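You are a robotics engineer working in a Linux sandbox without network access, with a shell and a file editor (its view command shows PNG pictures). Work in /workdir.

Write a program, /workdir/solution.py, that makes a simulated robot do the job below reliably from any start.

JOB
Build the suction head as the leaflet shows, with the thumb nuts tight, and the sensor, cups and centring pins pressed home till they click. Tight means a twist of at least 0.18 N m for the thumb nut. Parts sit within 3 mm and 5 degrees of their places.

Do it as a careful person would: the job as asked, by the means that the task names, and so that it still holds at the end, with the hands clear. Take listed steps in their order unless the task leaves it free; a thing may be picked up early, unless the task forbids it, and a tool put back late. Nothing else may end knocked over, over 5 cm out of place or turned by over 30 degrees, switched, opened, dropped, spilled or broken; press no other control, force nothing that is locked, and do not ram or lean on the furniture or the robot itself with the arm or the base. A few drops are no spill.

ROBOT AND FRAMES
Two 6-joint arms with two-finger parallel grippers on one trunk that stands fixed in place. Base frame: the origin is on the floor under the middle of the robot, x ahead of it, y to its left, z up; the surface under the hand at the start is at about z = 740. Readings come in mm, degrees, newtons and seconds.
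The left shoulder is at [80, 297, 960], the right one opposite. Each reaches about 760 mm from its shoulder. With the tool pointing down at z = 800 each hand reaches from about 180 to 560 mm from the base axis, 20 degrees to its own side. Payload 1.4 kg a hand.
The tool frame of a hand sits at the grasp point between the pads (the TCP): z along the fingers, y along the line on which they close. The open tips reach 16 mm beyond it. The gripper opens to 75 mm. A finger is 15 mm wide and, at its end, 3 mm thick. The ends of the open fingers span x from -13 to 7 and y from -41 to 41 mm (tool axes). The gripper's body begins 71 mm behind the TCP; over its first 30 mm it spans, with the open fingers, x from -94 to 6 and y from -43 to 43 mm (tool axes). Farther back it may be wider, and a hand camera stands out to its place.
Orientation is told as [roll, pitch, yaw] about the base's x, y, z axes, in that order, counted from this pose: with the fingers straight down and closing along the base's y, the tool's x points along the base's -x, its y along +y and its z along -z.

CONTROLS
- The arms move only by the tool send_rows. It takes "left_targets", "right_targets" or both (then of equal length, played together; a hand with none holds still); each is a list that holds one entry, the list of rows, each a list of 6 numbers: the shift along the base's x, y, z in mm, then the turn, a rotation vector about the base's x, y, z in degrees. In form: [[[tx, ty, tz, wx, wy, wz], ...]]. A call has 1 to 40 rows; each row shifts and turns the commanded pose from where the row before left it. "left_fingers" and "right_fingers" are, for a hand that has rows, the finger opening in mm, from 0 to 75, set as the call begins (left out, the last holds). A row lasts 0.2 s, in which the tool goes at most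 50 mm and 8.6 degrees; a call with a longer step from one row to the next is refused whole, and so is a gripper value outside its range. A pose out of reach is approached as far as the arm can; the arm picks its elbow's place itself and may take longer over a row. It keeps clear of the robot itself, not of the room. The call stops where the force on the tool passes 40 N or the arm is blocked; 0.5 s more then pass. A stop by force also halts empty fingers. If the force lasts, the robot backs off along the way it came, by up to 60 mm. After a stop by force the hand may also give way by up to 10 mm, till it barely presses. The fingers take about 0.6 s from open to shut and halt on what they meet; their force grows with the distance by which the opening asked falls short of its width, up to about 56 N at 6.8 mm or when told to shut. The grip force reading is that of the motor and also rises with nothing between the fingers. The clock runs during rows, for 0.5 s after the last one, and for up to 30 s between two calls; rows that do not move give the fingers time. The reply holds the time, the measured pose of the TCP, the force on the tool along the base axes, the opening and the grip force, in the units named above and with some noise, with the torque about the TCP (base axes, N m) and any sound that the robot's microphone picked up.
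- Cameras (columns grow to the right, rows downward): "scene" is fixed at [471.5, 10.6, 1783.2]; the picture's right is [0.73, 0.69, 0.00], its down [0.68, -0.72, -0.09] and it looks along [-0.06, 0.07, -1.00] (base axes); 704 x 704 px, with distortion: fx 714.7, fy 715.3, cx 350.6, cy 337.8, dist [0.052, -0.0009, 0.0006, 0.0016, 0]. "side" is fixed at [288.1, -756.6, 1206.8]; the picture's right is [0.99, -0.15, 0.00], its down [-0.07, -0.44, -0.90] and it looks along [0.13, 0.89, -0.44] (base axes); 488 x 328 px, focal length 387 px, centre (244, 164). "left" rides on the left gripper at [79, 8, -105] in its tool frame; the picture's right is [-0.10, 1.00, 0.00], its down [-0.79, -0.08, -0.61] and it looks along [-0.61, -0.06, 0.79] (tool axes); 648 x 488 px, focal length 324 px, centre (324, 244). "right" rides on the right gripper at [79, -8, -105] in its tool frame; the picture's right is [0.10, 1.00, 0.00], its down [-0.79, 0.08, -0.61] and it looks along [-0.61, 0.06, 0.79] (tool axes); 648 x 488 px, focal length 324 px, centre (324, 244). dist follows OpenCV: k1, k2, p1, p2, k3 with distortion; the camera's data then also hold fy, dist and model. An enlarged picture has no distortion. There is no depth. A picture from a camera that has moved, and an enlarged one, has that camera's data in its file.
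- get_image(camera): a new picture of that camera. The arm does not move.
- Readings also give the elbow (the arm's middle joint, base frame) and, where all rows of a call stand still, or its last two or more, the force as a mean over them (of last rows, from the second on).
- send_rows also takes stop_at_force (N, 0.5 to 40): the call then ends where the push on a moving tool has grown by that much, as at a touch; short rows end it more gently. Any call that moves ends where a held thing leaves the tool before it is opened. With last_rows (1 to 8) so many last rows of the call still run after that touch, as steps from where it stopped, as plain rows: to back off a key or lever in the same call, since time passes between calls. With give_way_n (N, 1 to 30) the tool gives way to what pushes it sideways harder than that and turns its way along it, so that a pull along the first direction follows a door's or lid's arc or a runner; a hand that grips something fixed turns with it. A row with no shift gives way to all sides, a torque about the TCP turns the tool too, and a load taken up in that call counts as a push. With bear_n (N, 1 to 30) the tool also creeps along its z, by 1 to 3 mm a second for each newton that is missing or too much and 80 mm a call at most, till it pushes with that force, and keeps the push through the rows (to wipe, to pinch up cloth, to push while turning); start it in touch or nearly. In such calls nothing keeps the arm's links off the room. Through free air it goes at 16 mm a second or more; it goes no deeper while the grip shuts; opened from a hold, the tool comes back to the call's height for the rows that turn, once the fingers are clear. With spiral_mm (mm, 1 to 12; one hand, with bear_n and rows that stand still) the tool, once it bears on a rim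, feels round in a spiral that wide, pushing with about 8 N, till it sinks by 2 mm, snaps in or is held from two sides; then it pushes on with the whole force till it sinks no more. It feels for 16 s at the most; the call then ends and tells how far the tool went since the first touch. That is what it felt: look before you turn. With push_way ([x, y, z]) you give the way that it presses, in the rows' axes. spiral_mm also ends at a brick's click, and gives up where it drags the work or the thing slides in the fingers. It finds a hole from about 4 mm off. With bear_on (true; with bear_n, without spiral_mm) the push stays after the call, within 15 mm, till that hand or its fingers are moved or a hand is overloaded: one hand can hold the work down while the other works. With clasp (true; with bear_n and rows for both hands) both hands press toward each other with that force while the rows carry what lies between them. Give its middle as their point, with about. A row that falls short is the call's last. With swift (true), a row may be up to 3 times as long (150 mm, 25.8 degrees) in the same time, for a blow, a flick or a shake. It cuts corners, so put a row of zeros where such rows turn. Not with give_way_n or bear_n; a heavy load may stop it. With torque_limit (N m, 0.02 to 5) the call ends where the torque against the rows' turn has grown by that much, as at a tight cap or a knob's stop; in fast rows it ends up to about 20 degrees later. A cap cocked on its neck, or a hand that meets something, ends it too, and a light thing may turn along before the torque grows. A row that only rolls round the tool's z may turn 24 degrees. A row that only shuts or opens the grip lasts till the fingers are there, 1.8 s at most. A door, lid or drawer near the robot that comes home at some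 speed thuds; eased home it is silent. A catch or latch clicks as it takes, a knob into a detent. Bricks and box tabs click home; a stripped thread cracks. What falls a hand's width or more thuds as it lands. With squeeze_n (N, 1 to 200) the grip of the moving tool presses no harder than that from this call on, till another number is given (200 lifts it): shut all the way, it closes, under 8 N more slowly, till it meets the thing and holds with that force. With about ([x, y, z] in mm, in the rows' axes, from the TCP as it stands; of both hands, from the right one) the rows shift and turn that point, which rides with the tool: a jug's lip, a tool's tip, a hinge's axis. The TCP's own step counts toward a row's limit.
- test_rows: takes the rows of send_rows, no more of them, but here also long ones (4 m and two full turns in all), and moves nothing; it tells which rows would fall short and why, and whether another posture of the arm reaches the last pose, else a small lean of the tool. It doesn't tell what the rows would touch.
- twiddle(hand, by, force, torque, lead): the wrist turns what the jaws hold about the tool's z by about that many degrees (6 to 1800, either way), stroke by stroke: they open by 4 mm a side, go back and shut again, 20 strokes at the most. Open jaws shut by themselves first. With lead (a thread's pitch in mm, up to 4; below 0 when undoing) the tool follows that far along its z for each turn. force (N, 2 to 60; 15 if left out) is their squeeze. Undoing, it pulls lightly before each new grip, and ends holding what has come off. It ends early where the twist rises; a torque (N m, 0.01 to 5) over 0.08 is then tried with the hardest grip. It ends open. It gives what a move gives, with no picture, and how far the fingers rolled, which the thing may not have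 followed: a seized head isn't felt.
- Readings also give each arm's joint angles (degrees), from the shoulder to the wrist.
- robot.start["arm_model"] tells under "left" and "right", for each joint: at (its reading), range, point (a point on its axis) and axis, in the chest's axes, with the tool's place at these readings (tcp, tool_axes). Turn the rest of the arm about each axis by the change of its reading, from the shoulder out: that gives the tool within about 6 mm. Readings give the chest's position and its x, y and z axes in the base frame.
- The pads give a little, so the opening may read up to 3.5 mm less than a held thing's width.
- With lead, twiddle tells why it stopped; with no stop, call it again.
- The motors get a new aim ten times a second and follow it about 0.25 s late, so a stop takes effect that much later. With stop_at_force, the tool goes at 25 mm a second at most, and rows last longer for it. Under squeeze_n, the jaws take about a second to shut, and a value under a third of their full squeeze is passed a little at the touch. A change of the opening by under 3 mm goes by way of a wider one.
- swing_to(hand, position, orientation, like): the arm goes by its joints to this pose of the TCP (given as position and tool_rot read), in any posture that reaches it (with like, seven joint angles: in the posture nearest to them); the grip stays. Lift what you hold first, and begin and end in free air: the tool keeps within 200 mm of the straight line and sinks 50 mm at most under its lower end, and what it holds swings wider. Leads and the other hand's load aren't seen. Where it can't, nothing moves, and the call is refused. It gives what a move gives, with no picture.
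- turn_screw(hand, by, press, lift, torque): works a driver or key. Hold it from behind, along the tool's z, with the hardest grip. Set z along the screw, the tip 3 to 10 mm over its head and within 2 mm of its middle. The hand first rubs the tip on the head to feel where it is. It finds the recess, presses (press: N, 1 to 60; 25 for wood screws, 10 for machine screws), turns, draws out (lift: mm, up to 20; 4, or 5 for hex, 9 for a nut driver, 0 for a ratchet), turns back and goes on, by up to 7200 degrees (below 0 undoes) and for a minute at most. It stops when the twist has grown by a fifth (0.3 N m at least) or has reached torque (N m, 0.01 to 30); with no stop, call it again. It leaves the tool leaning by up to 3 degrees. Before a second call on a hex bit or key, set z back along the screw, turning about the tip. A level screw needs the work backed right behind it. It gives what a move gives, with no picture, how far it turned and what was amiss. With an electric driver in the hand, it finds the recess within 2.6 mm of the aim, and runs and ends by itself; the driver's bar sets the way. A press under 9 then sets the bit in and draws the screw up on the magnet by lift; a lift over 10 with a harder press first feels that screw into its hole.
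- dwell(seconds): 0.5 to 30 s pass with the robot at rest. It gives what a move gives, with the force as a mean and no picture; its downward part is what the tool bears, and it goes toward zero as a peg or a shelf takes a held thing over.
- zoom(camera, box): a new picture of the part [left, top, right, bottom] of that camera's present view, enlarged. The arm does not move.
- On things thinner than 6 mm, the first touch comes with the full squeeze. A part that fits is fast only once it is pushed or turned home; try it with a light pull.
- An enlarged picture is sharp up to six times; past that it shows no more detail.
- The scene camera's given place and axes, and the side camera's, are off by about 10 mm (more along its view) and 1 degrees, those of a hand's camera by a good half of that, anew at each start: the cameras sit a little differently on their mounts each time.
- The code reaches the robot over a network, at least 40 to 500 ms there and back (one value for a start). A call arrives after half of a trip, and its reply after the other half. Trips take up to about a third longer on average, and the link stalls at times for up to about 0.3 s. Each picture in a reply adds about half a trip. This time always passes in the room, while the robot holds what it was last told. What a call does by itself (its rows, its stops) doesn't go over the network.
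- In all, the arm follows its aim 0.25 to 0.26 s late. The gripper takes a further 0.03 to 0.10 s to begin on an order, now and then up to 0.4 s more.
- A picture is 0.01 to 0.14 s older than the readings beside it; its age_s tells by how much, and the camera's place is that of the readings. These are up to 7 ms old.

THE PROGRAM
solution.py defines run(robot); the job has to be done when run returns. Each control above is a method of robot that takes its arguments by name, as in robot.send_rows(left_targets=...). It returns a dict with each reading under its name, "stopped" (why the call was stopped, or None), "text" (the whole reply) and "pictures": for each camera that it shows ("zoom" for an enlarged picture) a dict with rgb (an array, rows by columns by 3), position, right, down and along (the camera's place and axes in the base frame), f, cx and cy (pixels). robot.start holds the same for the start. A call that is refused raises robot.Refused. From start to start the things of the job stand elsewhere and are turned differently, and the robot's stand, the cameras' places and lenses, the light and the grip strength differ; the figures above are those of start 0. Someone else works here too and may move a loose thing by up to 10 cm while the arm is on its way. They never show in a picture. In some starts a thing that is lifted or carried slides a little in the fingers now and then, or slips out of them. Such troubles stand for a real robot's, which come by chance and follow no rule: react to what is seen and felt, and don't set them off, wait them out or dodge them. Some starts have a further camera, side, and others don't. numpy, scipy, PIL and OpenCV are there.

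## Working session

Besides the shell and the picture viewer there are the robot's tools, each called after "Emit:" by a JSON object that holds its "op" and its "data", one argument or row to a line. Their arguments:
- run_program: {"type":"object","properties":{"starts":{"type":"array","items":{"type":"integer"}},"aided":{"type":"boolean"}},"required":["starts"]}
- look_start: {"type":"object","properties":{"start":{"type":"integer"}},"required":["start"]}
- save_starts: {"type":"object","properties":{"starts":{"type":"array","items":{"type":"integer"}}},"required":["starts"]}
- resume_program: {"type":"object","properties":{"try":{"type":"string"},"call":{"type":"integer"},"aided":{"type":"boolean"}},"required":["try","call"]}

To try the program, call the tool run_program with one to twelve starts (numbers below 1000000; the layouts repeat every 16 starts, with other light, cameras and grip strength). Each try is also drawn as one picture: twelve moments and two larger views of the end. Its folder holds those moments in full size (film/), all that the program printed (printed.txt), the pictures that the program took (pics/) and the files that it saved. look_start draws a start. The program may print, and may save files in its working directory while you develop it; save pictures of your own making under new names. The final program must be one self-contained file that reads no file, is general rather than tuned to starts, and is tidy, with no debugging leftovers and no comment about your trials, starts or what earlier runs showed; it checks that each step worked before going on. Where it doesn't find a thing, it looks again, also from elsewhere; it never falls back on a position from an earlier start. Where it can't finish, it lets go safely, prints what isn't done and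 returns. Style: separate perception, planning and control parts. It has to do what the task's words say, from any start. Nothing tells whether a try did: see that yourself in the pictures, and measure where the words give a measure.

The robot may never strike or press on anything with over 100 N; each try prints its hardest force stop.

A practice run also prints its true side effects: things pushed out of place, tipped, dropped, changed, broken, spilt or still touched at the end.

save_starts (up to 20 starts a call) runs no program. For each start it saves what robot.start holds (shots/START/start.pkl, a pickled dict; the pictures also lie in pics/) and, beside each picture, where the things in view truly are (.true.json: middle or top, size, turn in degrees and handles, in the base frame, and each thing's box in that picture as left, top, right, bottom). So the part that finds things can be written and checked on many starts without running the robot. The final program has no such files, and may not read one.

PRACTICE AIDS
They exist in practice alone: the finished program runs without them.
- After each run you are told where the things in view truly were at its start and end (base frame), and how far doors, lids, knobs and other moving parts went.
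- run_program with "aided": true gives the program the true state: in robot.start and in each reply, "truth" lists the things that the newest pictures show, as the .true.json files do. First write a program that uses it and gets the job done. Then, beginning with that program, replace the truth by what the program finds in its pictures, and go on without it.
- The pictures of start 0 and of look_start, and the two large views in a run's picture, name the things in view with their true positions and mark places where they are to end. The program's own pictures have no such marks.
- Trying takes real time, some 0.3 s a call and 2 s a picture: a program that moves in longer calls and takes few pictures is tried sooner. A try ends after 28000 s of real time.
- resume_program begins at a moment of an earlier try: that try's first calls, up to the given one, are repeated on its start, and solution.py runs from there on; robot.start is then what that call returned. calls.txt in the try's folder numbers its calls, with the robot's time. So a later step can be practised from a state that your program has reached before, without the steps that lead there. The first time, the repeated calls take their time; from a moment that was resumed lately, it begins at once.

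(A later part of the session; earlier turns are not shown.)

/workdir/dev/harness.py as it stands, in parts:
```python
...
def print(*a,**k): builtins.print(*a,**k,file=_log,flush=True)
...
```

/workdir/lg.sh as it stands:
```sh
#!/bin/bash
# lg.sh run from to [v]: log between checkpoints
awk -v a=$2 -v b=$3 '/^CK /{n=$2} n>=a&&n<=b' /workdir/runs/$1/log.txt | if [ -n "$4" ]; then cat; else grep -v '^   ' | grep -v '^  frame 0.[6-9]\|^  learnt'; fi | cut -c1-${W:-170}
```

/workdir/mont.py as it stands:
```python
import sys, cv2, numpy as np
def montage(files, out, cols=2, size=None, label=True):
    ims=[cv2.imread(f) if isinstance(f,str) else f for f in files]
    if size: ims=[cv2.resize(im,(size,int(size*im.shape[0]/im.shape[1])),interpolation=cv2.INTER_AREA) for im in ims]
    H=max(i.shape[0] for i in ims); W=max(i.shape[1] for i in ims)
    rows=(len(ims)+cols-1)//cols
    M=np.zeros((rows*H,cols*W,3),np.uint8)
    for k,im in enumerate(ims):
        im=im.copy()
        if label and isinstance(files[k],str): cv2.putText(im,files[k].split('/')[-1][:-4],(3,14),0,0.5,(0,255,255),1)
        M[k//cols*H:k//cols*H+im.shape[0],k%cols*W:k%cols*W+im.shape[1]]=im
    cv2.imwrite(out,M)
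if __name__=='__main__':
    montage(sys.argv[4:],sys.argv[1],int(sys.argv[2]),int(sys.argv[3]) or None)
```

```bash
cd /workdir && ./lg.sh 021_start111 535 535 v | cut -c1-200 | head -40; cat src/k_plan.py
```

```text
CK 535
 LEG seat 0.1 1301.0
   go [ -66.  -24.   67.    2.  -40. -100.] [ 39.  61. -48.  47.  43. -15.] [ 0.2 -4.4 -1.5]
  frame 0.67 1636 tool [ 0.4 -0.9  1.1 -0.1 -0.4 -0.3] place [-0.8 -1.5 -1. ]
  sight thumb nut 0.83 250 [-2.7  0.2 -1.4  2.1 -0.3 -0.5] along 0.5 sd [0.6 0.1 0.9 0.6 0.3 2.2]
  pic 538 seat
  misses [[0.27, -3.36, 30.93]] tilt 2.2
   go [-49.  -8.  55.  11. -25. -76.] [  8.  64. -48.  47. -22.  37.] [-0.4 -4.  -1.8]
  frame 0.65 1484 tool [-1.   0.6  0.3 -0.   0.1  0.3] place [-0.6 -1.8 -1.1]
  sight thumb nut 0.8 251 [-0.   0.   0.1  0.   0.  -0. ] along 0.3 sd [0.5 0.1 0.7 0.6 0.2 2.2]
  pic 541 seat
  misses [[-1.92, -2.96, 20.58]] tilt 0.5
   trim [ 3.4 -4. ] [   0.    0.    0. -116.  -23.    0.] [ -70.   -9.   14. -107.  -45. -117.]
   trim [3.6 2. ] [   0.    0.    0.    0. -121.  -20.] [ -71.    3.   46.    3. -132. -180.]
   trim [4.5 1.5] [   0.    0.    0.    0. -148. -139.] [ -70.   -0.    4.   -5. -147. -202.]
   trim [3.7 2.8] [   0.    0.    0.    0. -128.   64.] [ -73.   -1.    3.   -0. -144.   20.]
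   trim [3.4 2.4] [   0.    0.    0.    0. -117.   40.] [ -69.   -7.   10.   20. -110.   25.]
   trim [4.5 1.4] [   0.    0.    0.    0. -148. -142.] [ -75.    7.   -4.   24. -142. -179.]
  dipped 4.99 [[5.5, -7.48, -1.04]]
   go [-87. -61. -51. 132.  34. -85.] [ 39.  65. -54. -33.  48.  43.] [ 4.1 -5.4  5.5]
  pushed [[4.18, -5.52, -0.44]] 
   go [ -48.  -61.   19.   12.   40. -128.] [ 39.  65. -54.  46. -19.  43.] [ 1.8 -3.7  2.7]
  turned 175 [[-2.9, 1.41, -0.84]] 
   go [-44. -43.  42. -33.  10. -79.] [-13. -83. -54.  46. -18. -15.] [ 1.4 -2.7  0.8]
  pulled 7.75  [0.5, 2.1, -0.3]
   go [ -9. -13.  19.   1.  -3.  -7.] [ 30. -83. -54.  46. -19.  43.] [-0.4 -1.  -0.1]
   go [ -67.   13.   10.   36.  -16. -114.] [ 39.  65. -57.  46. -19. -15.] [ 1.8 -4.  -1.2]
   go [-26.  19. -19.  72.  -7. -73.] [ 39. -81. -58.  41.   3.  44.] [-0.1 -2.4 -0.4]
   go [ -52.  -10.   15.   30.   -7. -101.] [ 39. -84.  43. -33.  48.  50.] [ 1.4 -3.3 -0.1]
  frame 0.67 1439 tool [ 0.6 -1.2  0.3 -0.2 -0.  -0.2] place [-0.8 -1.5 -1.1]
  sight thumb nut 0.86 252 [ 0.   0.   0.  -0.1 -0.   0. ] along 0.0 sd [0.4 0.1 0.6 0.6 0.2 2.2]
  pic 558 seat
  misses [[2.13, -4.98, 22.52]] tilt 0.4
   trim [ 6.6 -1.1] [   0.    0.    0.  -98. -146.    0.] [ -65.    0.   13.  -67. -170. -108.]
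   trim [3.5 0.8] [   0.    0.    0.    0. -111. -145.] [ -59.    5.   -9.    9. -124. -287.]
   trim [2.4 2.7] [  0.   0.   0.   0. -90. 132.] [-47. -10.  17. -11. -74.  78.]
   trim [2.9 2.1] [  0.   0.   0.   0. -99.  32.] [ -44.    4.   14.   -3. -101.   -2.]
   trim [2.4 1.2] [  0.   0.   0.   0. -80. -24.] [-54.  -8.  21.  -3. -86. -75.]
   trim [3.  1.3] [  0.   0.   0.   0. -97. -50.] [-58.   4.  -6.   7. -84. -58.]
  dipped 3.99 [[5.19, -5.08, -0.65]]
# ======================================================================================
# Planning: the seats and the grips
# ======================================================================================

class Seat:
    """The place of one part on the frame or on a rail.

    mouth is the height at which the part's underside meets its mate, and points are where on that
    underside it does so. A part with a snap is pressed till it clicks; then it is fast, as is a
    nut that is tight. pushes counts how often the part that is on the seat was pushed home, and
    failures how often one did not find the mouth.
    """

    def __init__(self, kind, base, place, mouth, points=((0, 0, 0),), snap=False):
        self.kind, self.base, self.snap = kind, base, snap
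        self.local, self.depth, self.points = pose(place), mouth - place[2], np.array(points, float)
        self.part, self.fast, self.pushes, self.failures, self.done = None, False, 0, 0, False


def leaflet_steps(frame):
    """The seats in the leaflet's order; those of one step may be filled in any order."""
    rail_foot = PLATE_TOP + 45
    rails = [Seat(RAIL, frame, (0, 55 * s, rail_foot), STUD_TOP, [(-100, 0, 0), (100, 0, 0)]) for s in SIDES]
    yield [Seat(BLOCK, frame, (*BLOCK_PLACE, PLATE_TOP), DOWEL_TOP, [(-19, 0, 0), (19, 0, 0)]),
           Seat(SENSOR, frame, (*COLLAR, PLATE_TOP), SOCKET_TOP, snap=True)]
    yield [Seat(SLEEVE, frame, (*place, PLATE_TOP), STUD_TOP) for place in STUDS]
    yield rails
    yield [Seat(NUT, frame, (*place, rail_foot + BAR_TOP), STUD_TOP) for place in STUDS]
    yield [Seat(CUP, rail.part, (x, 0, BARB_FOOT + 0.3), BARB_TOP, snap=True) for rail in rails for x in BARBS]
    yield [Seat(PIN, frame, (*place, PLATE_TOP), SOCKET_TOP, snap=True) for place in BUSHINGS]


def alike(kind, T, near):
    """Of the poses in which a part looks as at T, the one that is turned least from another pose."""
    axes = [0, 2] if kind.period else [2]
    T = max(T @ kind.turns(360), key=lambda each: (each[:3, axes] * near[:3, axes]).sum())
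    return T if kind.period else pose(T[:3, 3], turn_between(near[:3, 2], T[:3, 2]) @ near[:3, :3])


def leaning(yaw, lean):
    """The tool's rotation when it faces that way and its fingers lean forward by so much."""
    return turn(yaw * Z) @ turn(-lean * Y) @ TOOL_DOWN


def slanted(degrees):
    """The turn of a tool about the middle of its pads that lifts one finger."""
    return nudged(np.eye(4), np.r_[0, 0, 0, degrees * X], 9 * Z)


def pinches(width, section, heights, leans=range(-180, 180, 15), yaw=0, depths=(6, 12), cost=0.0):
    """Grips across an upright section (low, high) of a part: the tool's pose, the width and the cost."""
    line = np.outer(np.arange(*section, 0.5), Z)
    for height, lean, depth in itertools.product(heights, leans, depths):
        tool = pose(height * Z, leaning(yaw, lean)) @ pose((1, 0, -depth))
        x, _, z = apply(inverse(tool), line).T
        touch = 0.5 * ((z > -10) & (z < FINGERTIP) & (x < 6.3) & (x > -6.1 - 0.85 * (FINGERTIP - z))).sum()
        if touch > 6:
            yield tool, width, cost + 0.05 * max(0, 14 - touch) + 0.02 * (depth - 6) + (wrap(lean, 180) / 120) ** 2


def hexagon_pinches(leans):
    """Grips on the flats of a rail's hexagons, with the lowest corner of the pads at their foot."""
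    for x, yaw, lean in itertools.product(BARBS, (30, 90, 150), leans):
        R = leaning(yaw, lean)
        corner = np.array([6.3 * np.sign(lean), 0, FINGERTIP])
        aside = 2 * np.sign(lean) * unit(R[:, 0] * (1, 1, 0))
        yield (pose((BAR_TOP + 1) * Z + x * X + aside - R @ corner, R), 13.0,
               (lean / 120) ** 2 + 0.3 * (yaw != 90) + 1.5 * (x != 0))


class Grips:
    """Ways to hold a kind: the tool's poses in its frame, the widths, and what speaks against each.

    slants are the angles by which the fingers may come down askew, to set the part straight as they shut.
    """

    def __init__(self, kind, *lists, slants=(0, 12)):
        self.kind, self.slants = kind, slants
        self.tools, self.widths, self.costs = (np.array(each) for each in zip(*itertools.chain(*lists)))

    def clear_of_palm(self):
        skin = self.kind.shape.skin(10.0)
        clear = [HAND_BODY.distance(apply(inverse(tool), skin)).min() > 6 for tool in self.tools]
        self.tools, self.widths, self.costs = self.tools[clear], self.widths[clear], self.costs[clear]
        return self


HAND_BODY = Shape(*PALM.pieces, *CAMERA.pieces, *WRIST.pieces)
GRIPS = {grips.kind: grips.clear_of_palm() for grips in (
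    Grips(SENSOR, pinches(12, (2, 80), (15, 42, 66))),
    Grips(PIN, pinches(15, (21, 95), (32, 58, 84))),
    Grips(SLEEVE, pinches(18, (1, 44), (22, 35), range(-90, 91, 15)), slants=(0, 12, 24)),
    Grips(NUT, pinches(25, (4.7, 16.7), (11, 14), depths=(9, 13)), slants=(0, 12, 24)),
    Grips(CUP, pinches(24, (12, 28), (17, 22), depths=(8, 13)), slants=(0, 12, 24)),
    Grips(BLOCK, pinches(36, (0, 30), (15, 22), depths=(6,)),
          pinches(56, (0, 30), (15, 22), yaw=90, depths=(6,), cost=0.3)),
    Grips(RAIL, hexagon_pinches((-30, -15, 0, 8, 15, 22, 30, 36, 42, 48)),
          pinches(28, (0, 16), (10,), range(-30, 46, 15), depths=(10,), cost=0.3)))}
FINGER_POINTS = [Shape(*finger.pieces[:2]).skin(6.0) for finger in FINGERS]
BODY_POINTS = np.vstack([WRIST.skin(30.0)] + [shape.skin(16.0) for shape in (
    PALM, CAMERA, *[Shape(finger.pieces[2]) for finger in FINGERS])])


def hand_points(opening):
    """Points on the fingers and on the rest of a hand, in its tool frame."""
    fingers = np.vstack([points + side * opening / 2 * Y for points, side in zip(FINGER_POINTS, SIDES)])
    knuckles = [(x, side * (opening / 2 + 24), z) for side in SIDES
                for x, z in ((7, -46), (-15, -46), (-40, -46), (-64, -46), (-80, -50), (-95, -54))]
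    return fingers, np.vstack([BODY_POINTS, knuckles])


def other_hand(hand):
    return HANDS[1 - HANDS.index(hand)]


# ======================================================================================
# Planning: poses of the tools, and the ways between them
# ======================================================================================

PARKED, ASIDE = np.array([[-75.0, 0, 105, 70, 90, 0], [-12, 14, 102, 54, 90, 0]])


class Option:
    """For each grip, the best pose of one tool at some place, its cost and the fingers' opening there."""

    def __init__(self, tools, costs, openings):
        best = np.arange(len(costs)), costs.argmin(1)
        self.tools, self.costs, self.openings = tools[best], costs[best], openings[best]


class Planner:
    """Weighs poses of the tools and finds clear ways between them."""

    WIDE_GAP, NARROW_GAP, CLEARANCE = 7.0, 3.5, 14.0

    def __init__(self, world):
        self.world, self.calibration = world, world.calibration
        self.failures = []

    def avoid(self, hand, tool):
        """Notes that something went wrong with the tool at this pose."""
        self.failures.append((hand, tool))

    def strain(self, hand, tools):
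        """How awkward these poses are for the arm; infinite where it can't take them."""
        q = self.calibration.joints(hand, tools)
        slack = self.calibration.links[hand].slack(q)
        strain = (0.6 * ((15 - slack).clip(0) / 12) ** 2 + ((62 - q[..., 2]).clip(0) / 20) ** 2
                  + ((np.abs(q[..., 4] - 90) - 30).clip(0) / 50) ** 2 + 0.2 * (q[..., 5] / 118) ** 2)
        for other, tool in self.failures:
            apart = np.linalg.norm(tools[..., :3, 3] - tool[:3, 3], axis=-1) / 30
            askew = np.linalg.norm(tools[..., :3, :3] - tool[:3, :3], axis=(-1, -2)) / 0.6
            strain += (other == hand) * 1.2 * np.exp(-apart ** 2 - askew ** 2)
        return np.where(slack > 2.5, strain, np.inf)

    @staticmethod
    def crowding(terrain, tools, widths):
        """How near a hand at these poses comes to other things, and the best opening for each."""
        costs, openings = np.full(len(tools), np.inf), np.minimum(widths + 2 * Planner.WIDE_GAP, WIDE_OPEN)
        for width, (gap, extra) in itertools.product(np.unique(widths),
                                                     ((Planner.WIDE_GAP, 0), (Planner.NARROW_GAP, 0.4))):
            these = np.flatnonzero((widths == width) & (costs > extra))
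            if len(these):
                fingers, body = (terrain.gaps(tools[these], points) for points in hand_points(width + 2 * gap))
                cost = (extra + 0.5 * (1.5 - fingers[0]).clip(0) + 0.2 * (1.5 - fingers[1]).clip(0, 10)
                        + 0.05 * (1.5 - fingers[2]).clip(0, 10) + 0.015 * (1.5 - fingers[3]).clip(0, 10)
                        + 0.3 * (6 - body[2]).clip(0, 12) + 0.04 * (12 - body[3]).clip(0, 15)
                        + 0.01 * (16 - body[4]).clip(0, 20))
                better = (fingers[0] > -2) & (body[1] > 1) & (cost < costs[these])
                costs[these[better]], openings[these[better]] = cost[better], width + 2 * gap
        return costs, openings

    @staticmethod
    def change(hand, tools, hand_at):
        """The cost of going over to these poses from hand_at, a hand and a tool pose, if there is one."""
        if not hand_at or hand != hand_at[0]:
            return 1.0 if hand_at else 0.0
        return 0.4 * np.linalg.norm(tools[..., :3, :3] - hand_at[1][:3, :3], axis=(-1, -2)).clip(0, 1.5)

    def weigh(self, hand, tools, widths, terrain, rise=0.0):
        """The costs and openings of tool poses, given by grip, from which the tool must rise so far."""
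        costs, openings = np.full(tools.shape[:2], np.inf), widths[:, None] + np.zeros(tools.shape[:2])
        fair = (tools[..., 2, 2] < -0.2) & (np.abs(tools[..., 2, 1]) < 0.55)
        costs[fair] = self.strain(hand, tools[fair]) + 2 * tools[fair][:, 2, 1] ** 2
        if rise:
            costs[fair] = np.maximum(costs[fair], self.strain(hand, pose(rise * Z) @ tools[fair]))
        fair = np.isfinite(costs)
        crowding, openings[fair] = self.crowding(terrain, tools[fair], openings[fair])
        costs[fair] += crowding
        return costs, openings

    def at_spot(self, hand, spot, grips, terrain):
        """How a hand can hold a part that stands at this pose."""
        tools = spot @ grips.kind.turns(15) @ grips.tools[:, None]
        return Option(tools, *self.weigh(hand, tools, grips.widths, terrain))

    def at_part(self, hand, part, terrain, slant=0, hand_at=None):
        """How a hand can take a part. hand_at is a hand and a tool pose to keep near to, if any."""
        T, grips = self.world.pose(part), GRIPS[part.kind]
        if not part.kind.period:
            T = T @ pose(R=turn(heading(T[2, :2]) * Z))
        socketed = part.kind in HOLDERS and T[2, 2] > 0.9
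        tools = T @ part.kind.turns(15) @ grips.tools[:, None] @ slanted(slant)
        costs, openings = self.weigh(hand, tools, grips.widths + abs(slant) // 6, terrain, 25.0 * socketed)
        costs += abs(slant) * (1 if socketed else 0.04) + self.change(hand, tools, hand_at)
        return Option(tools, costs, openings)

    def at_seat(self, hand, seat, grips, terrain, step=15):
        """How a hand can set a part on a seat. With a nut it must have room to turn clockwise."""
        tools = self.world.pose(seat.base) @ seat.local @ seat.kind.turns(step) @ grips.tools[:, None]
        costs, openings = self.weigh(hand, tools, grips.widths, terrain, seat.depth + 15)
        if seat.kind is NUT:
            ahead = np.array([np.roll(costs, k, 1) for k in range(180 // step)])
            costs = np.maximum(ahead[:1 + 60 // step].max(0), 0.6 * ahead.clip(0, 3).mean(0))
        return Option(tools, costs, openings)

    def room_to_turn(self, hand, axis, nut):
        """How far a hand that holds a nut can turn clockwise about an upright axis."""
        angles = np.arange(0, 211, 5)
        tools = np.array([nudged(self.world.carrier_pose(hand), np.r_[0, 0, 0, -degrees * Z], axis) for degrees in angles])
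        costs = self.weigh(hand, tools[None], np.array([25.0]), Terrain(self.world, [nut]), 15)[0][0]
        return angles[max(np.argmin(np.r_[costs < max(3, costs[0] + 1), False]) - 1, 0)]

    def stroke(self, hand, nut, drop):
        """The best way to turn a nut that is to go so much lower: its cost, the tool's first pose and the angle."""
        step, grips = 10, Grips(NUT, pinches(25, (4.7, 16.7), (13,), range(-10, 61, 10), depths=(9,)))
        T = pose(self.world.pose(nut)[:3, 3])
        tools, terrain = T @ NUT.turns(step) @ grips.tools[:, None], Terrain(self.world, [nut])
        costs = np.maximum(*[self.weigh(hand, pose(-down * Z) @ tools, grips.widths, terrain)[0] for down in (0, drop)])
        worst = np.maximum.accumulate([np.roll(costs, k, 1) for k in range(220 // step)])[3:]
        angles = step * np.arange(3, 3 + len(worst))
        costs = 0.4 * (worst + grips.costs[:, None]) - np.log(angles / 220)[:, None, None]
        length, grip, first = np.unravel_index(costs.argmin(), costs.shape)
        return costs.min(), tools[grip, first], angles[length]

    def viewpoint(self, hand, point, height, askew=0.0):
        """A tool pose about so high over a point from which the camera sees it; None if there is none.

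        The tool is turned from the arm's line by about askew.
        """
        facing = heading(point - self.calibration.links[hand].shoulder)
        yaws, leans = np.mgrid[-105:106:15, -15:61:15].reshape(2, -1)
        tools = np.array([pose(point, leaning(facing + yaw, lean))
                          @ pose((0.1 * height, 0, -height / math.cos(math.radians(lean))))
                          for yaw, lean in zip(yaws, leans)])
        costs = self.weigh(hand, tools[None], np.array([WIDE_OPEN - 14]), Terrain(self.world))[0][0]
        costs += ((yaws - askew) / 50) ** 2 + (leans / 60) ** 2
        return tools[costs.argmin()] if np.isfinite(costs.min()) else None

    def above(self, hand, q, height):
        """The joints with the tool so much higher. If it can't rise straight, the whole arm swings up."""
        links, tool = self.calibration.links[hand], self.calibration.tool(hand, q)
        for part in (1, 0.75, 0.5, 0.25, 0):
            raised = self.calibration.joints(hand, shifted(tool, part * height * Z)) if part else q.copy()
            if not part or (links.slack(raised) > 2 and raised[2] > min(40, q[2] - 3)):
                raised[1] -= math.degrees((1 - part) * height / np.linalg.norm((tool[:3, 3] - links.shoulder)[:2]))
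                return raised

    def path(self, hand, start, goal, openings):
        """Joint sets that lead up from start, and others that lead on over all things and down to goal."""
        terrain, load = Terrain(self.world), self.world.load(hand)
        points = np.vstack([*hand_points(max(openings)), hand_points(min(openings))[0]]
                           + ([apply(load.local, load.kind.shape.skin(8.0))] if load else []))

        def clearest(ways):
            gaps = []
            for way in ways:
                gaps.append(terrain.gaps(self.calibration.tool(hand, np.atleast_2d(way)), points)[-1].min())
                if gaps[-1] > self.CLEARANCE:
                    return way
            return ways[int(np.argmax(np.array(gaps) - 0.5 * np.arange(len(gaps))))]

        first, last = (clearest([self.above(hand, q, height) for height in (0, 15, 30, 50, 75, 100, 130)])
                       for q in (start, goal))
        share = np.linspace(0, 1, int(np.abs(last - first).max() / 1.5) + 6)[:, None]
        arch = np.sqrt(np.sin(math.pi * share).clip(0)) * np.eye(6)[1]
        cruise = clearest([first + share * (last - first) - lift * arch for lift in (0, 2, 4, 7, 11, 16, 22)])
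        return self.line(hand, start, first), np.vstack([cruise[1:], self.line(hand, last, goal)])

    def line(self, hand, start, goal):
        """Joint sets of a straight move of the tool, as far as the arm can make one."""
        A, B = self.calibration.tool(hand, np.array([start, goal]))
        step = step_between(A, B)
        count = int(max(np.linalg.norm(step[:3]) / 5, np.linalg.norm(step[3:]) / 2)) + 1
        way = self.calibration.joints(hand, np.array([nudged(A, step * (k + 1) / count) for k in range(count)]))
        return way if self.calibration.links[hand].slack(way).min() > 0 else np.linspace(start, goal, count + 1)[1:]
```

```bash
cd /workdir && ./lg.sh 021_start111 505 535 v | cut -c1-170 | grep -v '^  frame\|^  pic\|sight' | tail -32; cat > dev/t_go.py <<'EOF'
import re,glob,numpy as np
rows=[]
for f in sorted(glob.glob('/workdir/runs/02[01]_*/log.txt')):
    L=open(f).read().split('\n')
    for i,l in enumerate(L):
        if l.startswith('   go') and i+1<len(L) and (L[i+1].startswith('  frame') or L[i+1].startswith('  find')):
            v=[float(x) for x in re.findall(r'-?\d+\.?\d*',l)]
            if len(v)==15: rows.append(v)
R=np.array(rows)
print(len(R))
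for p in (50,90,97,99,99.7): print(p,np.percentile(np.abs(R[:,:6]),p,axis=0).round(), np.percentile(np.linalg.norm(R[:,12:15],axis=1),p).round(1), np.percentile(np.linalg.norm(R[:,12:14],axis=1),p).round(1))
EOF
python3 dev/t_go.py
```

```text
   trim [4.6 1.5] [   0.    0.    0.    0. -140. -132.] [ -69.    9.   -9.   59. -137. -168.]
   trim [4.6 0.6] [   0.    0.    0.    0. -131. -228.] [ -59.  -10.    7.   47. -125. -227.]
  dipped 4.45 [[1.8, -7.48, -0.7]]
   go [-82. -42. -76. 212.   6. -91.] [ 39.  63.  25. -32.  52.  63.] [ 1.7 -6.   5.5]
  pushed [[1.33, -6.19, -0.35]] 
   go [-43.   5.   1.  82.  38. -77.] [ 39.  63. -72.  29. -15.  63.] [-0.3 -5.5 -0.5]
  turned 195 [[-0.1, 0.21, -3.91]] 
   go [-44.   8. -57.  33.  42. -77.] [-13. -70. -72.  29. -15. -15.] [ 3.6 -1.8  1.8]
  pulled 8.88  [-0.7, -0.1, 0.7]
   go [-18. -25.  25. -57.   0. -18.] [ 30. -70. -72.  29. -15.  62.] [1.7 0.1 0.5]
   go [-61. -22. -11.  42.  -8. -80.] [ 39.  63. -75.  35. -14. -15.] [ 2.5 -2.7  1.7]
   go [-22.  -1. -11.  43.  -3. -11.] [ 39. -67. -74.  30.   4.  63.] [ 0.1 -1.7  0.5]
   go [-58.   7. -15.  65. -12. -81.] [ 39.  65.  25. -32.  52.  63.] [ 1.4 -3.4  0.2]
  misses [[1.04, -3.36, 22.97]] tilt 0.4
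   trim [ 4.9 -2.6] [   0.    0.    0. -107.  -80.    0.] [ -43.   -2.   -1.  -68.  -85. -106.]
   trim [2.7 0.7] [   0.    0.    0.    0.  -78. -101.] [ -51.   -6.    5.   25.  -85. -217.]
   trim [2.8 1.2] [  0.   0.   0.   0. -88. -59.] [ -66.    3.    2.   23.  -94. -183.]
   trim [3.4 1.9] [   0.    0.    0.    0. -112.  -18.] [ -58.   -5.    3.   47. -111.  -77.]
   trim [4.  0.4] [   0.    0.    0.    0. -106. -211.] [ -58.   -2.    3.   27.  -95. -230.]
   trim [4. 1.] [   0.    0.    0.    0. -113. -150.] [ -56.   -4.   -0.   29.  -94. -151.]
  dipped 4.31 [[3.82, -5.96, -0.62]]
   go [-103.  -32.  -94.  168.  -23.  -99.] [ 39.  18.  27. -38.  53.  63.] [ 4.  -4.3  5.7]
  pushed [[3.66, -4.21, -0.24]] 
   go [-54.  14. -35.  83.  44. -80.] [ 39.  64. -72.  24. -15.  63.] [ 1.7 -4.8  0.4]
  turned 200 [[-0.47, 0.13, -2.78]] 
   go [ -60.    4.  -13.   15.   35. -104.] [-13. -67.  27.  24. -15. -15.] [ 2.8 -3.7  0.2]
  pulled 7.3  [0.7, 2.3, -0.9]
   go [-10.   0. -50.  18.  10. -16.] [ 39. -67. -72.  24. -15.  63.] [2.1 0.8 2. ]
   go [ -77.   18.  -50.   60.   15. -113.] [ 39.  64. -66.  22.  53. -15.] [ 4.5 -3.1  1. ]
   go [-27. -13. -55.  67.  -0. -36.] [ 39. -67. -60.  17.  -1.  63.] [ 1.7 -0.7  3. ]
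  trouble at the seat Trouble('the thumb nut does not go onto its seat')
TROUBLE 640 Trouble('the thumb nut does not go onto its seat')
2522
50 [ 9. 17. 28. 23. 10. 11.] 1.9 1.3
90 [22. 46. 72. 58. 31. 33.] 3.6 2.5
97 [33. 62. 98. 78. 44. 48.] 4.8 3.4
99 [ 44.  82. 114.  93.  56.  66.] 6.3 4.1
99.7 [ 57.  95. 126. 111.  67.  81.] 7.6 4.9
```

```bash
cd /workdir && grep -n '^CK' runs/021_start111/log.txt | awk -F'[: ]' '$3>380 && $3<540 {printf "%s ", $3}'; echo; ./lg.sh 021_start111 498 534 v | cut -c1-150 | grep -v '^  frame\|^  pic\|sight' | head -60
```

```text
386 393 409 492 503 520 535 
CK 503
   go [ 34. -35.  61. -66.  22.  23.] [-10. -81. -53.  23. -20. -19.] [ 1.  -0.2 -1.3]
  scene frame 0.75
SURVEY 513 23 [370.6  72.  740. ] [(1.03, 'pin tray'), (1.07, 'sensor tray')]
ROUTE thumb nut [239.2 285.7 752.4] [100.  -55.   74.7] left 4.9 1219.9
   go [ 30.  73. -30.  -0.  31.  26.] [ 33.  77.  35. -34. -23.  52.] [ 0.  -0.1 -1.7]
  find thumb nut 0.75 270 [(0.84, 90)] was 89 off [-0.7 -0.9 -1.2]
  learnt [ 0.2  0.2  0.4  0.  -0.  -0. ] rest 751.7 752.4
  take left 5.0 [-0.6 -1.  -0.8  1.2 -0.4 -0.3] slant 0 open 39.0
   go [22. 11.  4. 36.  5. 40.] [ 33.  77.  35. -34.  33.  49.] [-2. -1. -0.]
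   trim [ 0.5 -2.2] [-50.   0.   0.   0.   0. 207.] [-26.   4.  10.   7.   6. 222.]
  grip 23.0 [-1.3 -0.8 -0.4  0.2  1.3  2.6] [ 2.3 -0.4  0.6 -0.3 -0.3  0.1]
   go [ 17. -20.   4. -46.  10.  23.] [-14. -81. -59.  29.  32.  -5.] [ 2.  -0.  -0.1]
CK 520
 LEG hand over 4.2 1269.1
   go [ 19. -18.  21.  18.  31.  46.] [ 30.  76. -60.  35. -27.  44.] [-1.5 -0.6 -0.3]
   go [-66.  89. -23. -18. -47.  -4.] [ 29.  68.  41. -35. -28.  34.] [ 2.9 -2.6 -3.9]
   go [-58. -13.   9.   0. -47. -12.] [ 29. -84.  44.  35.  26.  34.] [ 0.8 -2.8  0.2]
   go [-83.  39.  36. -86. -87. -19.] [ 35.  68. -38.  35.  32. -15.] [ 0.7 -4.3 -1.9]
   go [ -65.   22.   70. -109.  -48.   -7.] [ 39.  64. -42.  41.  38.  36.] [-0.2 -4.7 -2. ]
   trim [ 7.1 -0.6] [   0.    0.    0.    0. -243.  -81.] [ -67.   10.   -4.  -50. -304. -100.]
  grip 23.0 [-1.5 -6.7  1.3 -0.4 -1.8  2.1] [ 0.   0.1 -0.5  0.1 -0.1  0.1]
   go [ 17.  33. -64.   0.  40.  13.] [-16. -78. -62.  35. -27. -22.] [ 1.9 -1.4  0.2]
   go [-18. -36. -10.   6. -11.  -8.] [-18. -82.  35.  35.  31. -23.] [-0.5  0.2  1.9]
```

```bash
cd /workdir && ./lg.sh 021_start110 368 500 | grep -v '^  misses\|^  pic\|^  sight\|stroke\|^  frame\|^  dipped\|^  pushed\|tighten' | cut -c1-200 | head -50; echo ......; ./lg.sh 021_start110 735 925 | grep -v '^  misses\|^  pic\|^  sight\|stroke\|^  frame\|^  dipped\|^  pushed\|tighten' | cut -c1-200 | head -90
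```

```text
CK 368
  scene frame 0.73
SURVEY 378 23 [493.8 110.3 740. ] [(1.06, 'pin tray'), (1.08, 'suction cup')]
ROUTE thumb nut [436.2 440.9 751.7] [100.  -55.   74.7] left 1.4 660.9
  find thumb nut 0.66 324 [(0.61, 85)] was 83 off [-0.4 -4.3  0.2]
  take left 1.4 [-0.4 -3.4 -0.1 -1.7 -0.  -0.3] slant 0 open 39.0
  grip 23.2 [-0.6  0.7 -0.5 -0.2  1.6  2.7] [ 0.3 -0.5  0.   0.  -0.  -0.1]
CK 386
 LEG seat 0.8 704.3
  turned 105 [[-0.32, 1.06, -8.39]] 
  pulled 1.07  [1.0, -0.7, -6.3]
  inspect True [[-0.02, -0.34, 7.73]] tilt 0.5
SEAT thumb nut 7.7 False  742
CK 406
SCREW right 0.24 210 10
  inspect True [[0.04, -0.15, 7.91]] tilt 0.3
SEAT thumb nut 7.9 False snap 757
  inspect True [[0.18, -0.08, 5.84]] tilt 0.4
  inspect True [[0.02, -0.05, 3.66]] tilt 0.5
  inspect True [[0.0, -0.06, 1.57]] tilt 0.4
  inspect True [[-0.02, -0.12, 0.8]] tilt 0.5
  inspect True [[0.15, -0.14, 0.85]] tilt 0.3
SEAT thumb nut 0.9 True snap 969
CK 483
ROUTE thumb nut [593.   31.6 756.5] [100.   55.   74.7] right 19.0 969.4
  resync [  -8. -159.  321. -224.  -26.  -39.]
TROUBLE 485 Blocked('the arm fell short')
CK 486
  scene frame 0.71
SURVEY 496 23 [492.6 110.3 740. ] [(1.07, 'pin tray'), (1.07, 'suction cup')]
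ROUTE thumb nut [593.   31.6 756.5] [100.   55.   74.7] right 19.4 989.5
  not found thumb nut [(0.0, 0.0), (-0.2, 0.0), (-0.2, 0.0)]
TROUBLE 499 Astray('the thumb nut is not where it was')
CK 499
  scene frame 0.71
SURVEY 509 23 [492.6 110.3 740. ] [(1.07, 'pin tray'), (1.08, 'suction cup')]
ROUTE thumb nut [593.   31.6 756.5] [100.   55.   74.7] right 20.4 1026.8
  not found thumb nut [(0.0, 0.0), (-0.2, 0.0), (-0.2, 0.0)]
TROUBLE 512 Astray('the thumb nut is not where it was')
......
CK 743
ROUTE thumb nut [743.5 392.7 752.8] [100.   55.   74.7] left 12.6 1662.8
  not found thumb nut [(0.04, 0.42), (-0.1, 0.32), (-0.07, 0.21)]
TROUBLE 748 Astray('the thumb nut is not where it was')
CK 748
  scene frame 0.73
SURVEY 758 22 [492.1 110.9 740. ] [(1.03, 'suction cup'), (1.07, 'pin tray')]
TROUBLE 764 Astray('no thumb nut can be taken')
CK 764
  scene frame 0.73
SURVEY 774 23 [492.1 110.9 740. ] [(0.77, 'thumb nut'), (1.07, 'pin tray')]
ROUTE thumb nut [535.3   6.3 766.7] [100.   55.   74.7] left 7.9 1725.8
  find thumb nut 0.48 61 [(0.31, 2), (0.24, 37), (0.24, 178)] was 92 off [ 62.2  21.  -18.2]
  take right 23.5 [ 75.1  15.1 -13.3  18.5  18.8 -22.4] slant 0 open 37.0
  resync [  11. -150.  424. -258.   -3.   -2.]
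TROUBLE 780 Blocked('the arm fell short')
CK 781
  scene frame 0.73
SURVEY 791 22 [492.1 110.9 740. ] [(1.07, 'pin tray'), (1.1, 'sensor tray')]
  resync [   2.   53. -134.   99.  -29.   33.]
TROUBLE 798 Astray('no thumb nut can be taken')
CK 798
  scene frame 0.73
SURVEY 808 23 [492.1 110.9 740. ] [(0.78, 'thumb nut'), (1.05, 'suction cup')]
TROUBLE 808 Astray('no thumb nut can be taken')
CK 808
  scene frame 0.73
SURVEY 817 23 [492.1 110.9 740. ] [(0.77, 'thumb nut'), (1.05, 'suction cup')]
TROUBLE 817 Astray('no thumb nut can be taken')
CK 817
  scene frame 0.73
SURVEY 826 23 [492.1 110.9 740. ] [(0.79, 'thumb nut'), (1.06, 'pin tray')]
TROUBLE 826 Astray('no thumb nut can be taken')
CK 826
  scene frame 0.73
SURVEY 835 22 [492.1 110.9 740. ] [(1.07, 'pin tray'), (1.09, 'suction cup')]
TROUBLE 841 Astray('no thumb nut can be taken')
CK 841
  scene frame 0.73
SURVEY 851 22 [492.1 110.9 740. ] [(1.06, 'suction cup'), (1.07, 'pin tray')]
  resync [  3. -31. 136. -96.   2.  14.]
TROUBLE 858 Astray('no thumb nut can be taken')
CK 858
  scene frame 0.73
SURVEY 868 23 [492.1 110.9 740. ] [(0.8, 'thumb nut'), (1.06, 'suction cup')]
TROUBLE 868 Astray('no thumb nut can be taken')
CK 868
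  scene frame 0.73
SURVEY 877 23 [492.1 110.9 740. ] [(0.77, 'thumb nut'), (1.07, 'pin tray')]
TROUBLE 877 Astray('no thumb nut can be taken')
CK 877
  scene frame 0.73
SURVEY 886 23 [492.1 110.9 740. ] [(0.75, 'thumb nut'), (1.07, 'pin tray')]
ROUTE thumb nut [535.3   6.4 766.7] [100.   55.   74.7] left 7.9 1983.8
  not found thumb nut [(0.24, 0.38), (0.21, 0.43), (0.19, 0.43)]
TROUBLE 889 Astray('the thumb nut is not where it was')
CK 889
  scene frame 0.73
SURVEY 899 22 [492.1 110.9 740. ] [(1.07, 'pin tray'), (1.07, 'suction cup')]
ROUTE thumb nut [424.3 146.3 764.4] [100.   55.   74.7] left 15.4 2086.8
  find thumb nut 0.72 48 [(0.36, 74), (0.25, 86), (0.26, 0)] was 74 off [  3.  -14.2   0.6]
  take left 13.2 [  2.6 -14.1   0.6   0.    0.   10. ] slant 0 open 38.0
  grip 25.6 [-0.8 -0.4 -0.4  0.  -0.2 -0.1] [ 1.1  0.1 -0.2 -0.1 -0.1  0.6]
  resync [ -18.  298.  147. -274.  -47.   28.]
  resync [  81.   67.  -34.   51. -130.  380.]
TROUBLE 913 Blocked('the arm fell short')
  resync [-25. 203. 158. -12. 360.  38.]
TROUBLE 915 Blocked('the arm fell short')
  resync [   1.  185.  202. -306.  220.  104.]
TROUBLE 917 Blocked('the arm fell short')
  resync [ -19.  192.  203. -331.   87.   31.]
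TROUBLE 919 Blocked('the arm fell short')
  resync [ -14.  236.  212. -358.   64.    9.]
TROUBLE 921 Blocked('the arm fell short')
  resync [ -10.  220.  234. -348.   20.    4.]
TROUBLE 923 Blocked('the arm fell short')
  resync [  -6.  237.  241. -385.   66.   18.]
TROUBLE 925 Blocked('the arm fell short')
  resync [ -15.  207.  240. -391.   26.    7.]
TROUBLE 927 Blocked('the arm fell short')
Giving up: the arm fell short
Not done: thumb nut, and all later steps of the leaflet.
  #928 send_rows t=2134.8 stops so far: 1, the hardest at 44 N | stopped in row 9 (left hand): the force on the tool passed its limit at 44 N (the readings are from after
  #929 swing_to t=2135.6 stops so far: 1, the hardest at 44 N
While withdrawing: stopped in row 9 (left hand): the force on the tool passed its limit at 44 N (the readings are from after the stop); the commanded pose is now the meas
  #930 send_rows t=2137.2 stops so far: 2, the hardest at 45 N | stopped in row 5 (left hand): the force on the tool passed its limit at 45 N (the readings are from after
  #931 swing_to t=2138.0 stops so far: 2, the hardest at 45 N
While withdrawing: stopped in row 5 (left hand): the force on the tool passed its limit at 45 N (the readings are from after the stop); the commanded pose is now the meas
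  #932 send_rows t=2139.9 stops so far: 3, the hardest at 45 N | stopped in row 7 (left hand): the force on the tool passed its limit at 45 N (the readings are from after
  #933 swing_to t=2140.7 stops so far: 3, the hardest at 45 N
```

```bash
cd /workdir && ls runs/021_start110/o0{37,49,77,89,90,91}* ; python3 mont.py /tmp/m.png 2 1500 runs/021_start110/o0378survey.jpg runs/021_start110/o0777find.jpg runs/021_start110/o0899survey.jpg $(ls runs/021_start110/o090*find.jpg | head -1)
```

```text
runs/021_start110/o0378survey.jpg
runs/021_start110/o0496survey.jpg
runs/021_start110/o0499find.jpg
runs/021_start110/o0774survey.jpg
runs/021_start110/o0777find.jpg
runs/021_start110/o0899survey.jpg
runs/021_start110/o0906find.jpgls: cannot access 'runs/021_start110/o091*': No such file or directory
```

```bash
cd /workdir && cat src/i_survey.py
```

```text
# ======================================================================================
# Perception: the survey of the table
# ======================================================================================

class Overview(View):
    """Pictures of the table from one place, joined into one that looks straight down.

    Its maps of colours and areas have a cell for every second pixel.
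    """

    AREA, GRAIN = np.array([[790.0, 580], [150, -540]]), 0.6

    def __init__(self, pictures):
        place = np.array(pictures[0]["position"], float)
        cy, cx = (self.AREA[0] - place[:2]) / self.GRAIN
        lens = dict(f=(place[2] - TABLE) / self.GRAIN, cx=cx, cy=cy,
                    position=place, right=-Y, down=-X, along=-Z)
        super().__init__(dict(lens, rgb=self._join(pictures, View(dict(lens, rgb=np.zeros((1, 1, 3)))))))
        small = self.tone[::2, ::2]
        middle = small[len(small) // 6:-len(small) // 6:4, 100:-100:4].reshape(-1, 3)
        middle = middle[middle.any(1)]
        greenness = 2 * middle[:, 1] - middle[:, 0] - middle[:, 2]
        balance = (115, 136, 118) / np.median(middle[greenness > np.median(greenness)], axis=0)
        self.traits = np.ascontiguousarray(traits(small * np.float32(balance)))
        self.green = self.tint([GREEN])
        self.table, self.foreign = self._table_and_foreign()

    def _join(self, pictures, whole):
        rows, columns = ((self.AREA[0] - self.AREA[1]) / self.GRAIN).astype(int)
        joined, filled = np.zeros((rows, columns, 3), np.uint8), np.zeros((rows, columns), np.float32)
        for tile in map(View, pictures):
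            H = whole.lens() @ whole.told[:3, :3].T @ tile.told[:3, :3] @ np.linalg.inv(tile.lens())
            ramps = [np.minimum(np.arange(n), np.arange(n)[::-1]).clip(0, 40) for n in tile.size[::-1]]
            weight = cv2.warpPerspective(np.outer(*ramps).astype(np.float32), H, (columns, rows))
            part = cv2.warpPerspective(tile.rgb, H, (columns, rows), flags=cv2.INTER_CUBIC)
            joined = cv2.blendLinear(joined, part, filled, weight)
            filled += weight
        return joined

    def _table_and_foreign(self):
        """The table top, and the large pale things that stand at its rim, such as the leaflet."""
        _, labels, stats, _ = cv2.connectedComponentsWithStats(cv2.erode(self.green, disc(4)))
        sizes = stats[1:, cv2.CC_STAT_AREA]
        green = np.uint8(np.isin(labels, 1 + np.flatnonzero(sizes > 0.2 * sizes.max())))
        table = cv2.fillConvexPoly(0 * green, cv2.convexHull(cv2.findNonZero(green)), 1)
        table &= self.traits[..., 2] > 0.5
        table = cv2.morphologyEx(table, cv2.MORPH_CLOSE, disc(12))
        rim = table > cv2.erode(table, disc(4), borderValue=0)
        pale, foreign = cv2.morphologyEx(self.tint([PALE]) * table, cv2.MORPH_CLOSE, disc(3)), 0 * table
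        for outline in cv2.findContours(pale, cv2.RETR_EXTERNAL, cv2.CHAIN_APPROX_NONE)[0]:
            if rim[outline[:, 0, 1], outline[:, 0, 0]].sum() > 60:
                cv2.fillConvexPoly(foreign, cv2.convexHull(outline), 1)
        return table > cv2.dilate(foreign, disc(2)), foreign

    def tint(self, tints):
        """A map of where one of these colours shows."""
        return np.max([cv2.inRange(self.traits, *np.array(tint, float).T) for tint in tints], axis=0)

    def within(self, corners):
        hull = cv2.convexHull((self.project(corners) / 2).round().astype(np.int32))
        return cv2.fillConvexPoly(0 * self.green, hull, 1) > 0

    def plain(self, corners):
        """The part within some corners that has the colour of its surroundings and is not round a bore."""
        area = self.within(corners)
        levels = np.dstack([128 + 100 * self.traits[..., :2], 40 * np.log(self.traits[..., 2] + 8)])
        levels = levels.clip(0, 255).astype(np.uint8)
        usual = np.where(area[..., None], levels, np.median(levels[area], 0).astype(np.uint8))
        change = np.int16(levels) - cv2.medianBlur(usual, 45)
        bores = cv2.dilate(cv2.erode(np.uint8(change[..., 2] < -28), disc(1)), disc(5))
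        return area & (np.abs(change) < (8, 8, 5)).all(2) & (bores == 0)

    def places(self, kind, tint, count):
        """Where the footprint of a kind covers a colour best: (ray, yaw), the best first."""
        shrink = int(kind.shape.radius ** 0.5 / 2.2) if kind.period else 1
        small = cv2.resize(tint, None, fx=1 / shrink, fy=1 / shrink, interpolation=cv2.INTER_AREA)
        half = np.ptp(kind.shape.corners, axis=0)[:2] / 2 / (2 * shrink * self.GRAIN)
        span = int(np.linalg.norm(half)) + 4
        cells = np.mgrid[-span:span + 1, -span:span + 1].transpose(1, 2, 0)
        best, yaws = np.zeros((2,) + small.shape, np.float32)
        for yaw in np.arange(0, 180, max(4.0, 120 / half[0])) if kind.period else (0,):
            beyond = (np.abs(cells @ turn(yaw * Z)[:2, :2]) - half).max(2)
            inside, rim = beyond < 0, (beyond > 1) & (beyond < 3)
            match = cv2.filter2D(small, cv2.CV_32F, np.float32(inside / inside.sum() - 0.3 * rim / rim.sum()))
            yaws[match > best], best = yaw, np.maximum(match, best)
        for _ in range(count):
            _, most, _, (u, v) = cv2.minMaxLoc(best)
            if most > 30:
                yield self.ray(2 * shrink * np.array([u, v]) + shrink - 1), float(yaws[v, u])
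            along = (half[0] - half[1]) * turn(yaws[v, u] * Z)[1::-1, 0]
            cv2.line(best, *[tuple(map(int, (u, v) + side * along)) for side in SIDES], 0, int(3.2 * half[1]))


class Finder:
    """Finds loose things in an overview whose camera has a known pose."""

    LEAST, SURE, PLAIN = 0.75, 1.05, 1.35

    def __init__(self, world, view, camera):
        self.world, self.view, self.camera = world, view, camera
        self.area = view.table & (view.green == 0)

    def leave_out_decks(self):
        """From now on, overlooks the bare parts of the trays and the frame."""
        for thing in self.world.things:
            if thing.kind.deck:
                slab = np.array(thing.kind.deck) * list(itertools.product(SIDES, SIDES, (0, 1)))
                self.area &= ~self.view.plain(apply(inverse(self.camera) @ self.world.pose(thing), slab))

    def find(self, kind):
        """Adds as many things of a kind as are missing, if they show."""
        world, view = self.world, self.view
        wanted = kind.count - sum(thing.kind is kind for thing in world.things)
        tint = view.tint(kind.tints) * self.area
        for thing in world.things:
            if not thing.kind.deck:
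                tint[view.within(apply(inverse(self.camera) @ world.pose(thing), thing.kind.shape.corners))] = 0
        tray, holders = HOLDERS.get(kind, (None, ()))
        found = [self._judge(kind, world.pose(thing) @ pose([*place, TRAY_TOP]), tint, 0.2)
                 for thing in world.things for place in holders if thing.kind is tray and wanted]
        for ray, yaw in view.places(kind, tint, 2 * wanted + (0 if kind.period else 8)):
            sure = np.array([apply(T, kind.shape.middle) for score, _, T in found
                             if score - world.distrust(kind, T) > self.SURE]).reshape(-1, 3)
            apart = np.linalg.norm(sure[:, None] - sure, axis=2) + np.tri(len(sure)) * 99 > 20
            if apart.all(0).sum() >= wanted + bool(kind.deck):
                break
            found.append(self._recognise(kind, ray, yaw, tint))
        for score, _, T in sorted(found, key=lambda each: 2 * world.distrust(kind, each[2]) - each[0] - each[1]):
            if score - world.distrust(kind, T) > self.LEAST and wanted and not world.clashes(kind, T):
                world.things.append(Thing(kind, T, spread_of([1.5, 1.5, 2.5], 5)))
                world.things[-1].score = score  # DEV
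                wanted -= 1

    def _recognise(self, kind, ray, yaw, tint):
        """The best score and pose of a kind near a ray. It is first tried upright."""
        view, camera, back, floor = self.view, self.camera, inverse(self.camera), self.world.floor
        flips = range(0, kind.period or 1, 180)
        guesses = [back @ resting(kind, turn((yaw + flip) * Z) @ tilt, camera, ray, floor)
                   for tilt in kind.tilts for flip in flips]
        rolls = np.arange(-2, 3) * math.degrees(5 / kind.shape.radius) if kind.period else (0,)
        if kind.period:
            trials = [([guess], rolls, 1) for guess in guesses[:len(flips)]] + [(guesses[len(flips):], rolls, 3)]
        else:
            trials = [([guess], rolls, 1) for guess in guesses]
            trials.append((*any_attitude(kind, apply(guesses[0], kind.shape.middle)), 4))
        best, reach = (0.0, 0.0, np.eye(4)), np.clip(0.6 * kind.shape.radius, 10, 24) / view.GRAIN
        for k, (guesses, rolls, count) in enumerate(trials):
            if k == len(flips) and best[0] > self.PLAIN:
                break
            for T in itertools.islice(search(view, kind.shape, guesses, (), reach, 2, rolls, tint), count):
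                T = resting(kind, settled(camera @ T), camera, apply(T, kind.shape.middle), floor)
                if not self.world.clashes(kind, T):
                    best = max(best, self._judge(kind, T, tint), key=lambda each: each[1])
        return best

    def _judge(self, kind, T, tint, bonus=0.0):
        """Fits a kind from a pose. Gives how surely one is there, the merit of this pose, and it."""
        world, view, back = self.world, self.view, inverse(self.camera)
        screens = [Placed(thing.kind.shape, back @ world.pose(thing)) for thing in world.things
                   if np.linalg.norm(world.pose(thing)[:2, 3] - T[:2, 3])
                   < thing.kind.shape.radius + kind.shape.radius + 50]
        doubt = spread_of([4, 4, 1], [0.2, 0.2, 3]) if kind.deck else \
            spread_of([3, 3, 2], [2, 2, 8] if T[2, 2] > 0.999 and not kind.period else 8)
        sighting = fit([view], kind.shape, back @ T, turned(doubt, back), screens, 7)
        if sighting.count < 20:
            return 0.0, 0.0, T
        T, support = self.camera @ sighting.T, sighting.support
        if kind.deck:
            posts = Shape(*kind.shape.pieces[1:])
            support = fit([view], posts, sighting.T, spread_of(0.5, 0.1), screens, 3, rounds=1).support
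        match = Pattern(view, kind.shape, sighting.T, screens, 5).tint_match(tint, 0, 2, 0)
        rest = match.item() + world.likelihood(kind, T) + view.mark_bonus(kind, sighting.T) + bonus
        return support + rest, (support if kind.deck else 0.4 * support + sighting.evidence) + rest, T


class Survey:
    """Finds the frame, all things that lie about, and the free part of the table."""

    def __init__(self, world):
        self.world, self.camera = world, None

    def overview(self):
        """Takes enlarged pictures of the table with the scene camera."""
        scene = View(self.world.body.robot.start["pictures"]["scene"])
        area = np.mgrid[170:740:15, -500:550:15].reshape(2, -1).T
        pixels = scene.project(apply(inverse(scene.told), np.c_[area, np.full(len(area), TABLE)]))
        size, pictures = (scene.size * 0.36).astype(int), []
        for corner in itertools.product(*np.linspace(0, scene.size - size, 3).astype(int).T):
            if ((pixels > corner) & (pixels < corner + size)).all(1).any():
                part = [int(v) for v in (*corner, *(corner + size))]
                pictures.append(self.world.body.call("zoom", camera="scene", box=part)["pictures"]["zoom"])
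        return Overview(pictures)

    def find_frame(self, view):
        """Tells whether the frame was found. The first sight of it also tells where the camera is."""
        world, first = self.world, self.camera is None
        camera = view.told if first else self.camera
        back = inverse(camera)
        doubt = spread_of([8, 8, 25], [1.5, 1.5, 2]) if first else spread_of([5, 5, 0.3], [0.1, 0.1, 2])
        assembly = world.assembly()
        starts = [] if first else [back @ world.calibration.frame()]
        tint = view.tint([PALE] + [RED, BLUE, NAVY] * (len(assembly.pieces) > 1)) * (view.table & (view.green == 0))
        for (ray, yaw), flip in itertools.product(view.places(FRAME, tint, 2), (0, 180)):
            guess = back @ resting(FRAME, turn((yaw + flip) * Z), camera, ray, None)
            starts += itertools.islice(search(view, FRAME.shape, [guess], (), 50, 4, (-3, 0, 3)), 1)
        rough = sorted((fit([view], FRAME.shape, T, turned(doubt, back), reach=14) for T in starts),
                       key=lambda sighting: -sighting.support)
        best = max((fit([view], assembly, each.T, turned(doubt, back), reach=5) for each in rough[:3]),
                   key=lambda sighting: sighting.support, default=None)
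        print('  scene frame', best and round(best.support, 2))  # DEV
        if best is None or best.support < 0.5:
            return False
        T = camera @ best.T
        flat = pose([*T[:2, 3], TABLE], turn(heading(T[:3, 0]) * Z))
        if first:
            self.camera = flat @ inverse(best.T)
        world.calibration.frame_seen_at(flat, first)
        return True

    def doubts(self, view, part):
        """Whether a part on the frame should show in an overview, and does not."""
        world, back, shape = self.world, inverse(self.camera), part.kind.shape
        T = back @ world.pose(part)
        found = fit([view], shape, T, spread_of(0.5, 0.5), [Placed(world.assembly([part]), back @ world.pose(world.frame))],
                    3, rounds=1)
        return found.support < 0.5 and found.count > 0.6 * len(visible_edges(view, shape, T)[0])

    def find_loose_things(self, view):
        """Forgets all that lay on the table, and finds it anew."""
        world, finder = self.world, Finder(self.world, view, self.camera)
        world.things = [thing for thing in world.things if thing.carrier != "table"]
        cells = view.project(apply(inverse(self.camera), Terrain.places()))
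        world.table_top = (view.sample(np.uint8(view.table), cells / 2) > 0) & view.holds(cells)
        foreign = view.sample(view.foreign, cells / 2)
        world.ground = TABLE + np.minimum(4 * cv2.distanceTransform(foreign, cv2.DIST_L2, 3), 270)
        for (x, y), top in PLATFORM:
            world.ground[(np.abs(Terrain.places()[..., :2] - (x[0], y[0])) < (x[1], y[1])).all(2)] = top
        for kind in (SENSOR_TRAY, PIN_TRAY):
            finder.find(kind)
        finder.leave_out_decks()
        for kind in (RAIL, BLOCK, SENSOR, PIN, CUP, NUT, SLEEVE):
            finder.find(kind)

    def find_from_hand(self, eye, kinds):
        """Looks for missing things of these kinds with a hand's camera."""
        picture, camera = self.world.body.call("get_image", camera=eye.hand)["pictures"][eye.hand], eye.camera()
        view = Overview([dict(picture, **dict(zip(("right", "down", "along", "position"), camera[:3].T)))])
        finder = Finder(self.world, view, view.told)
        finder.leave_out_decks()
        for kind in kinds:
            finder.find(kind)
```

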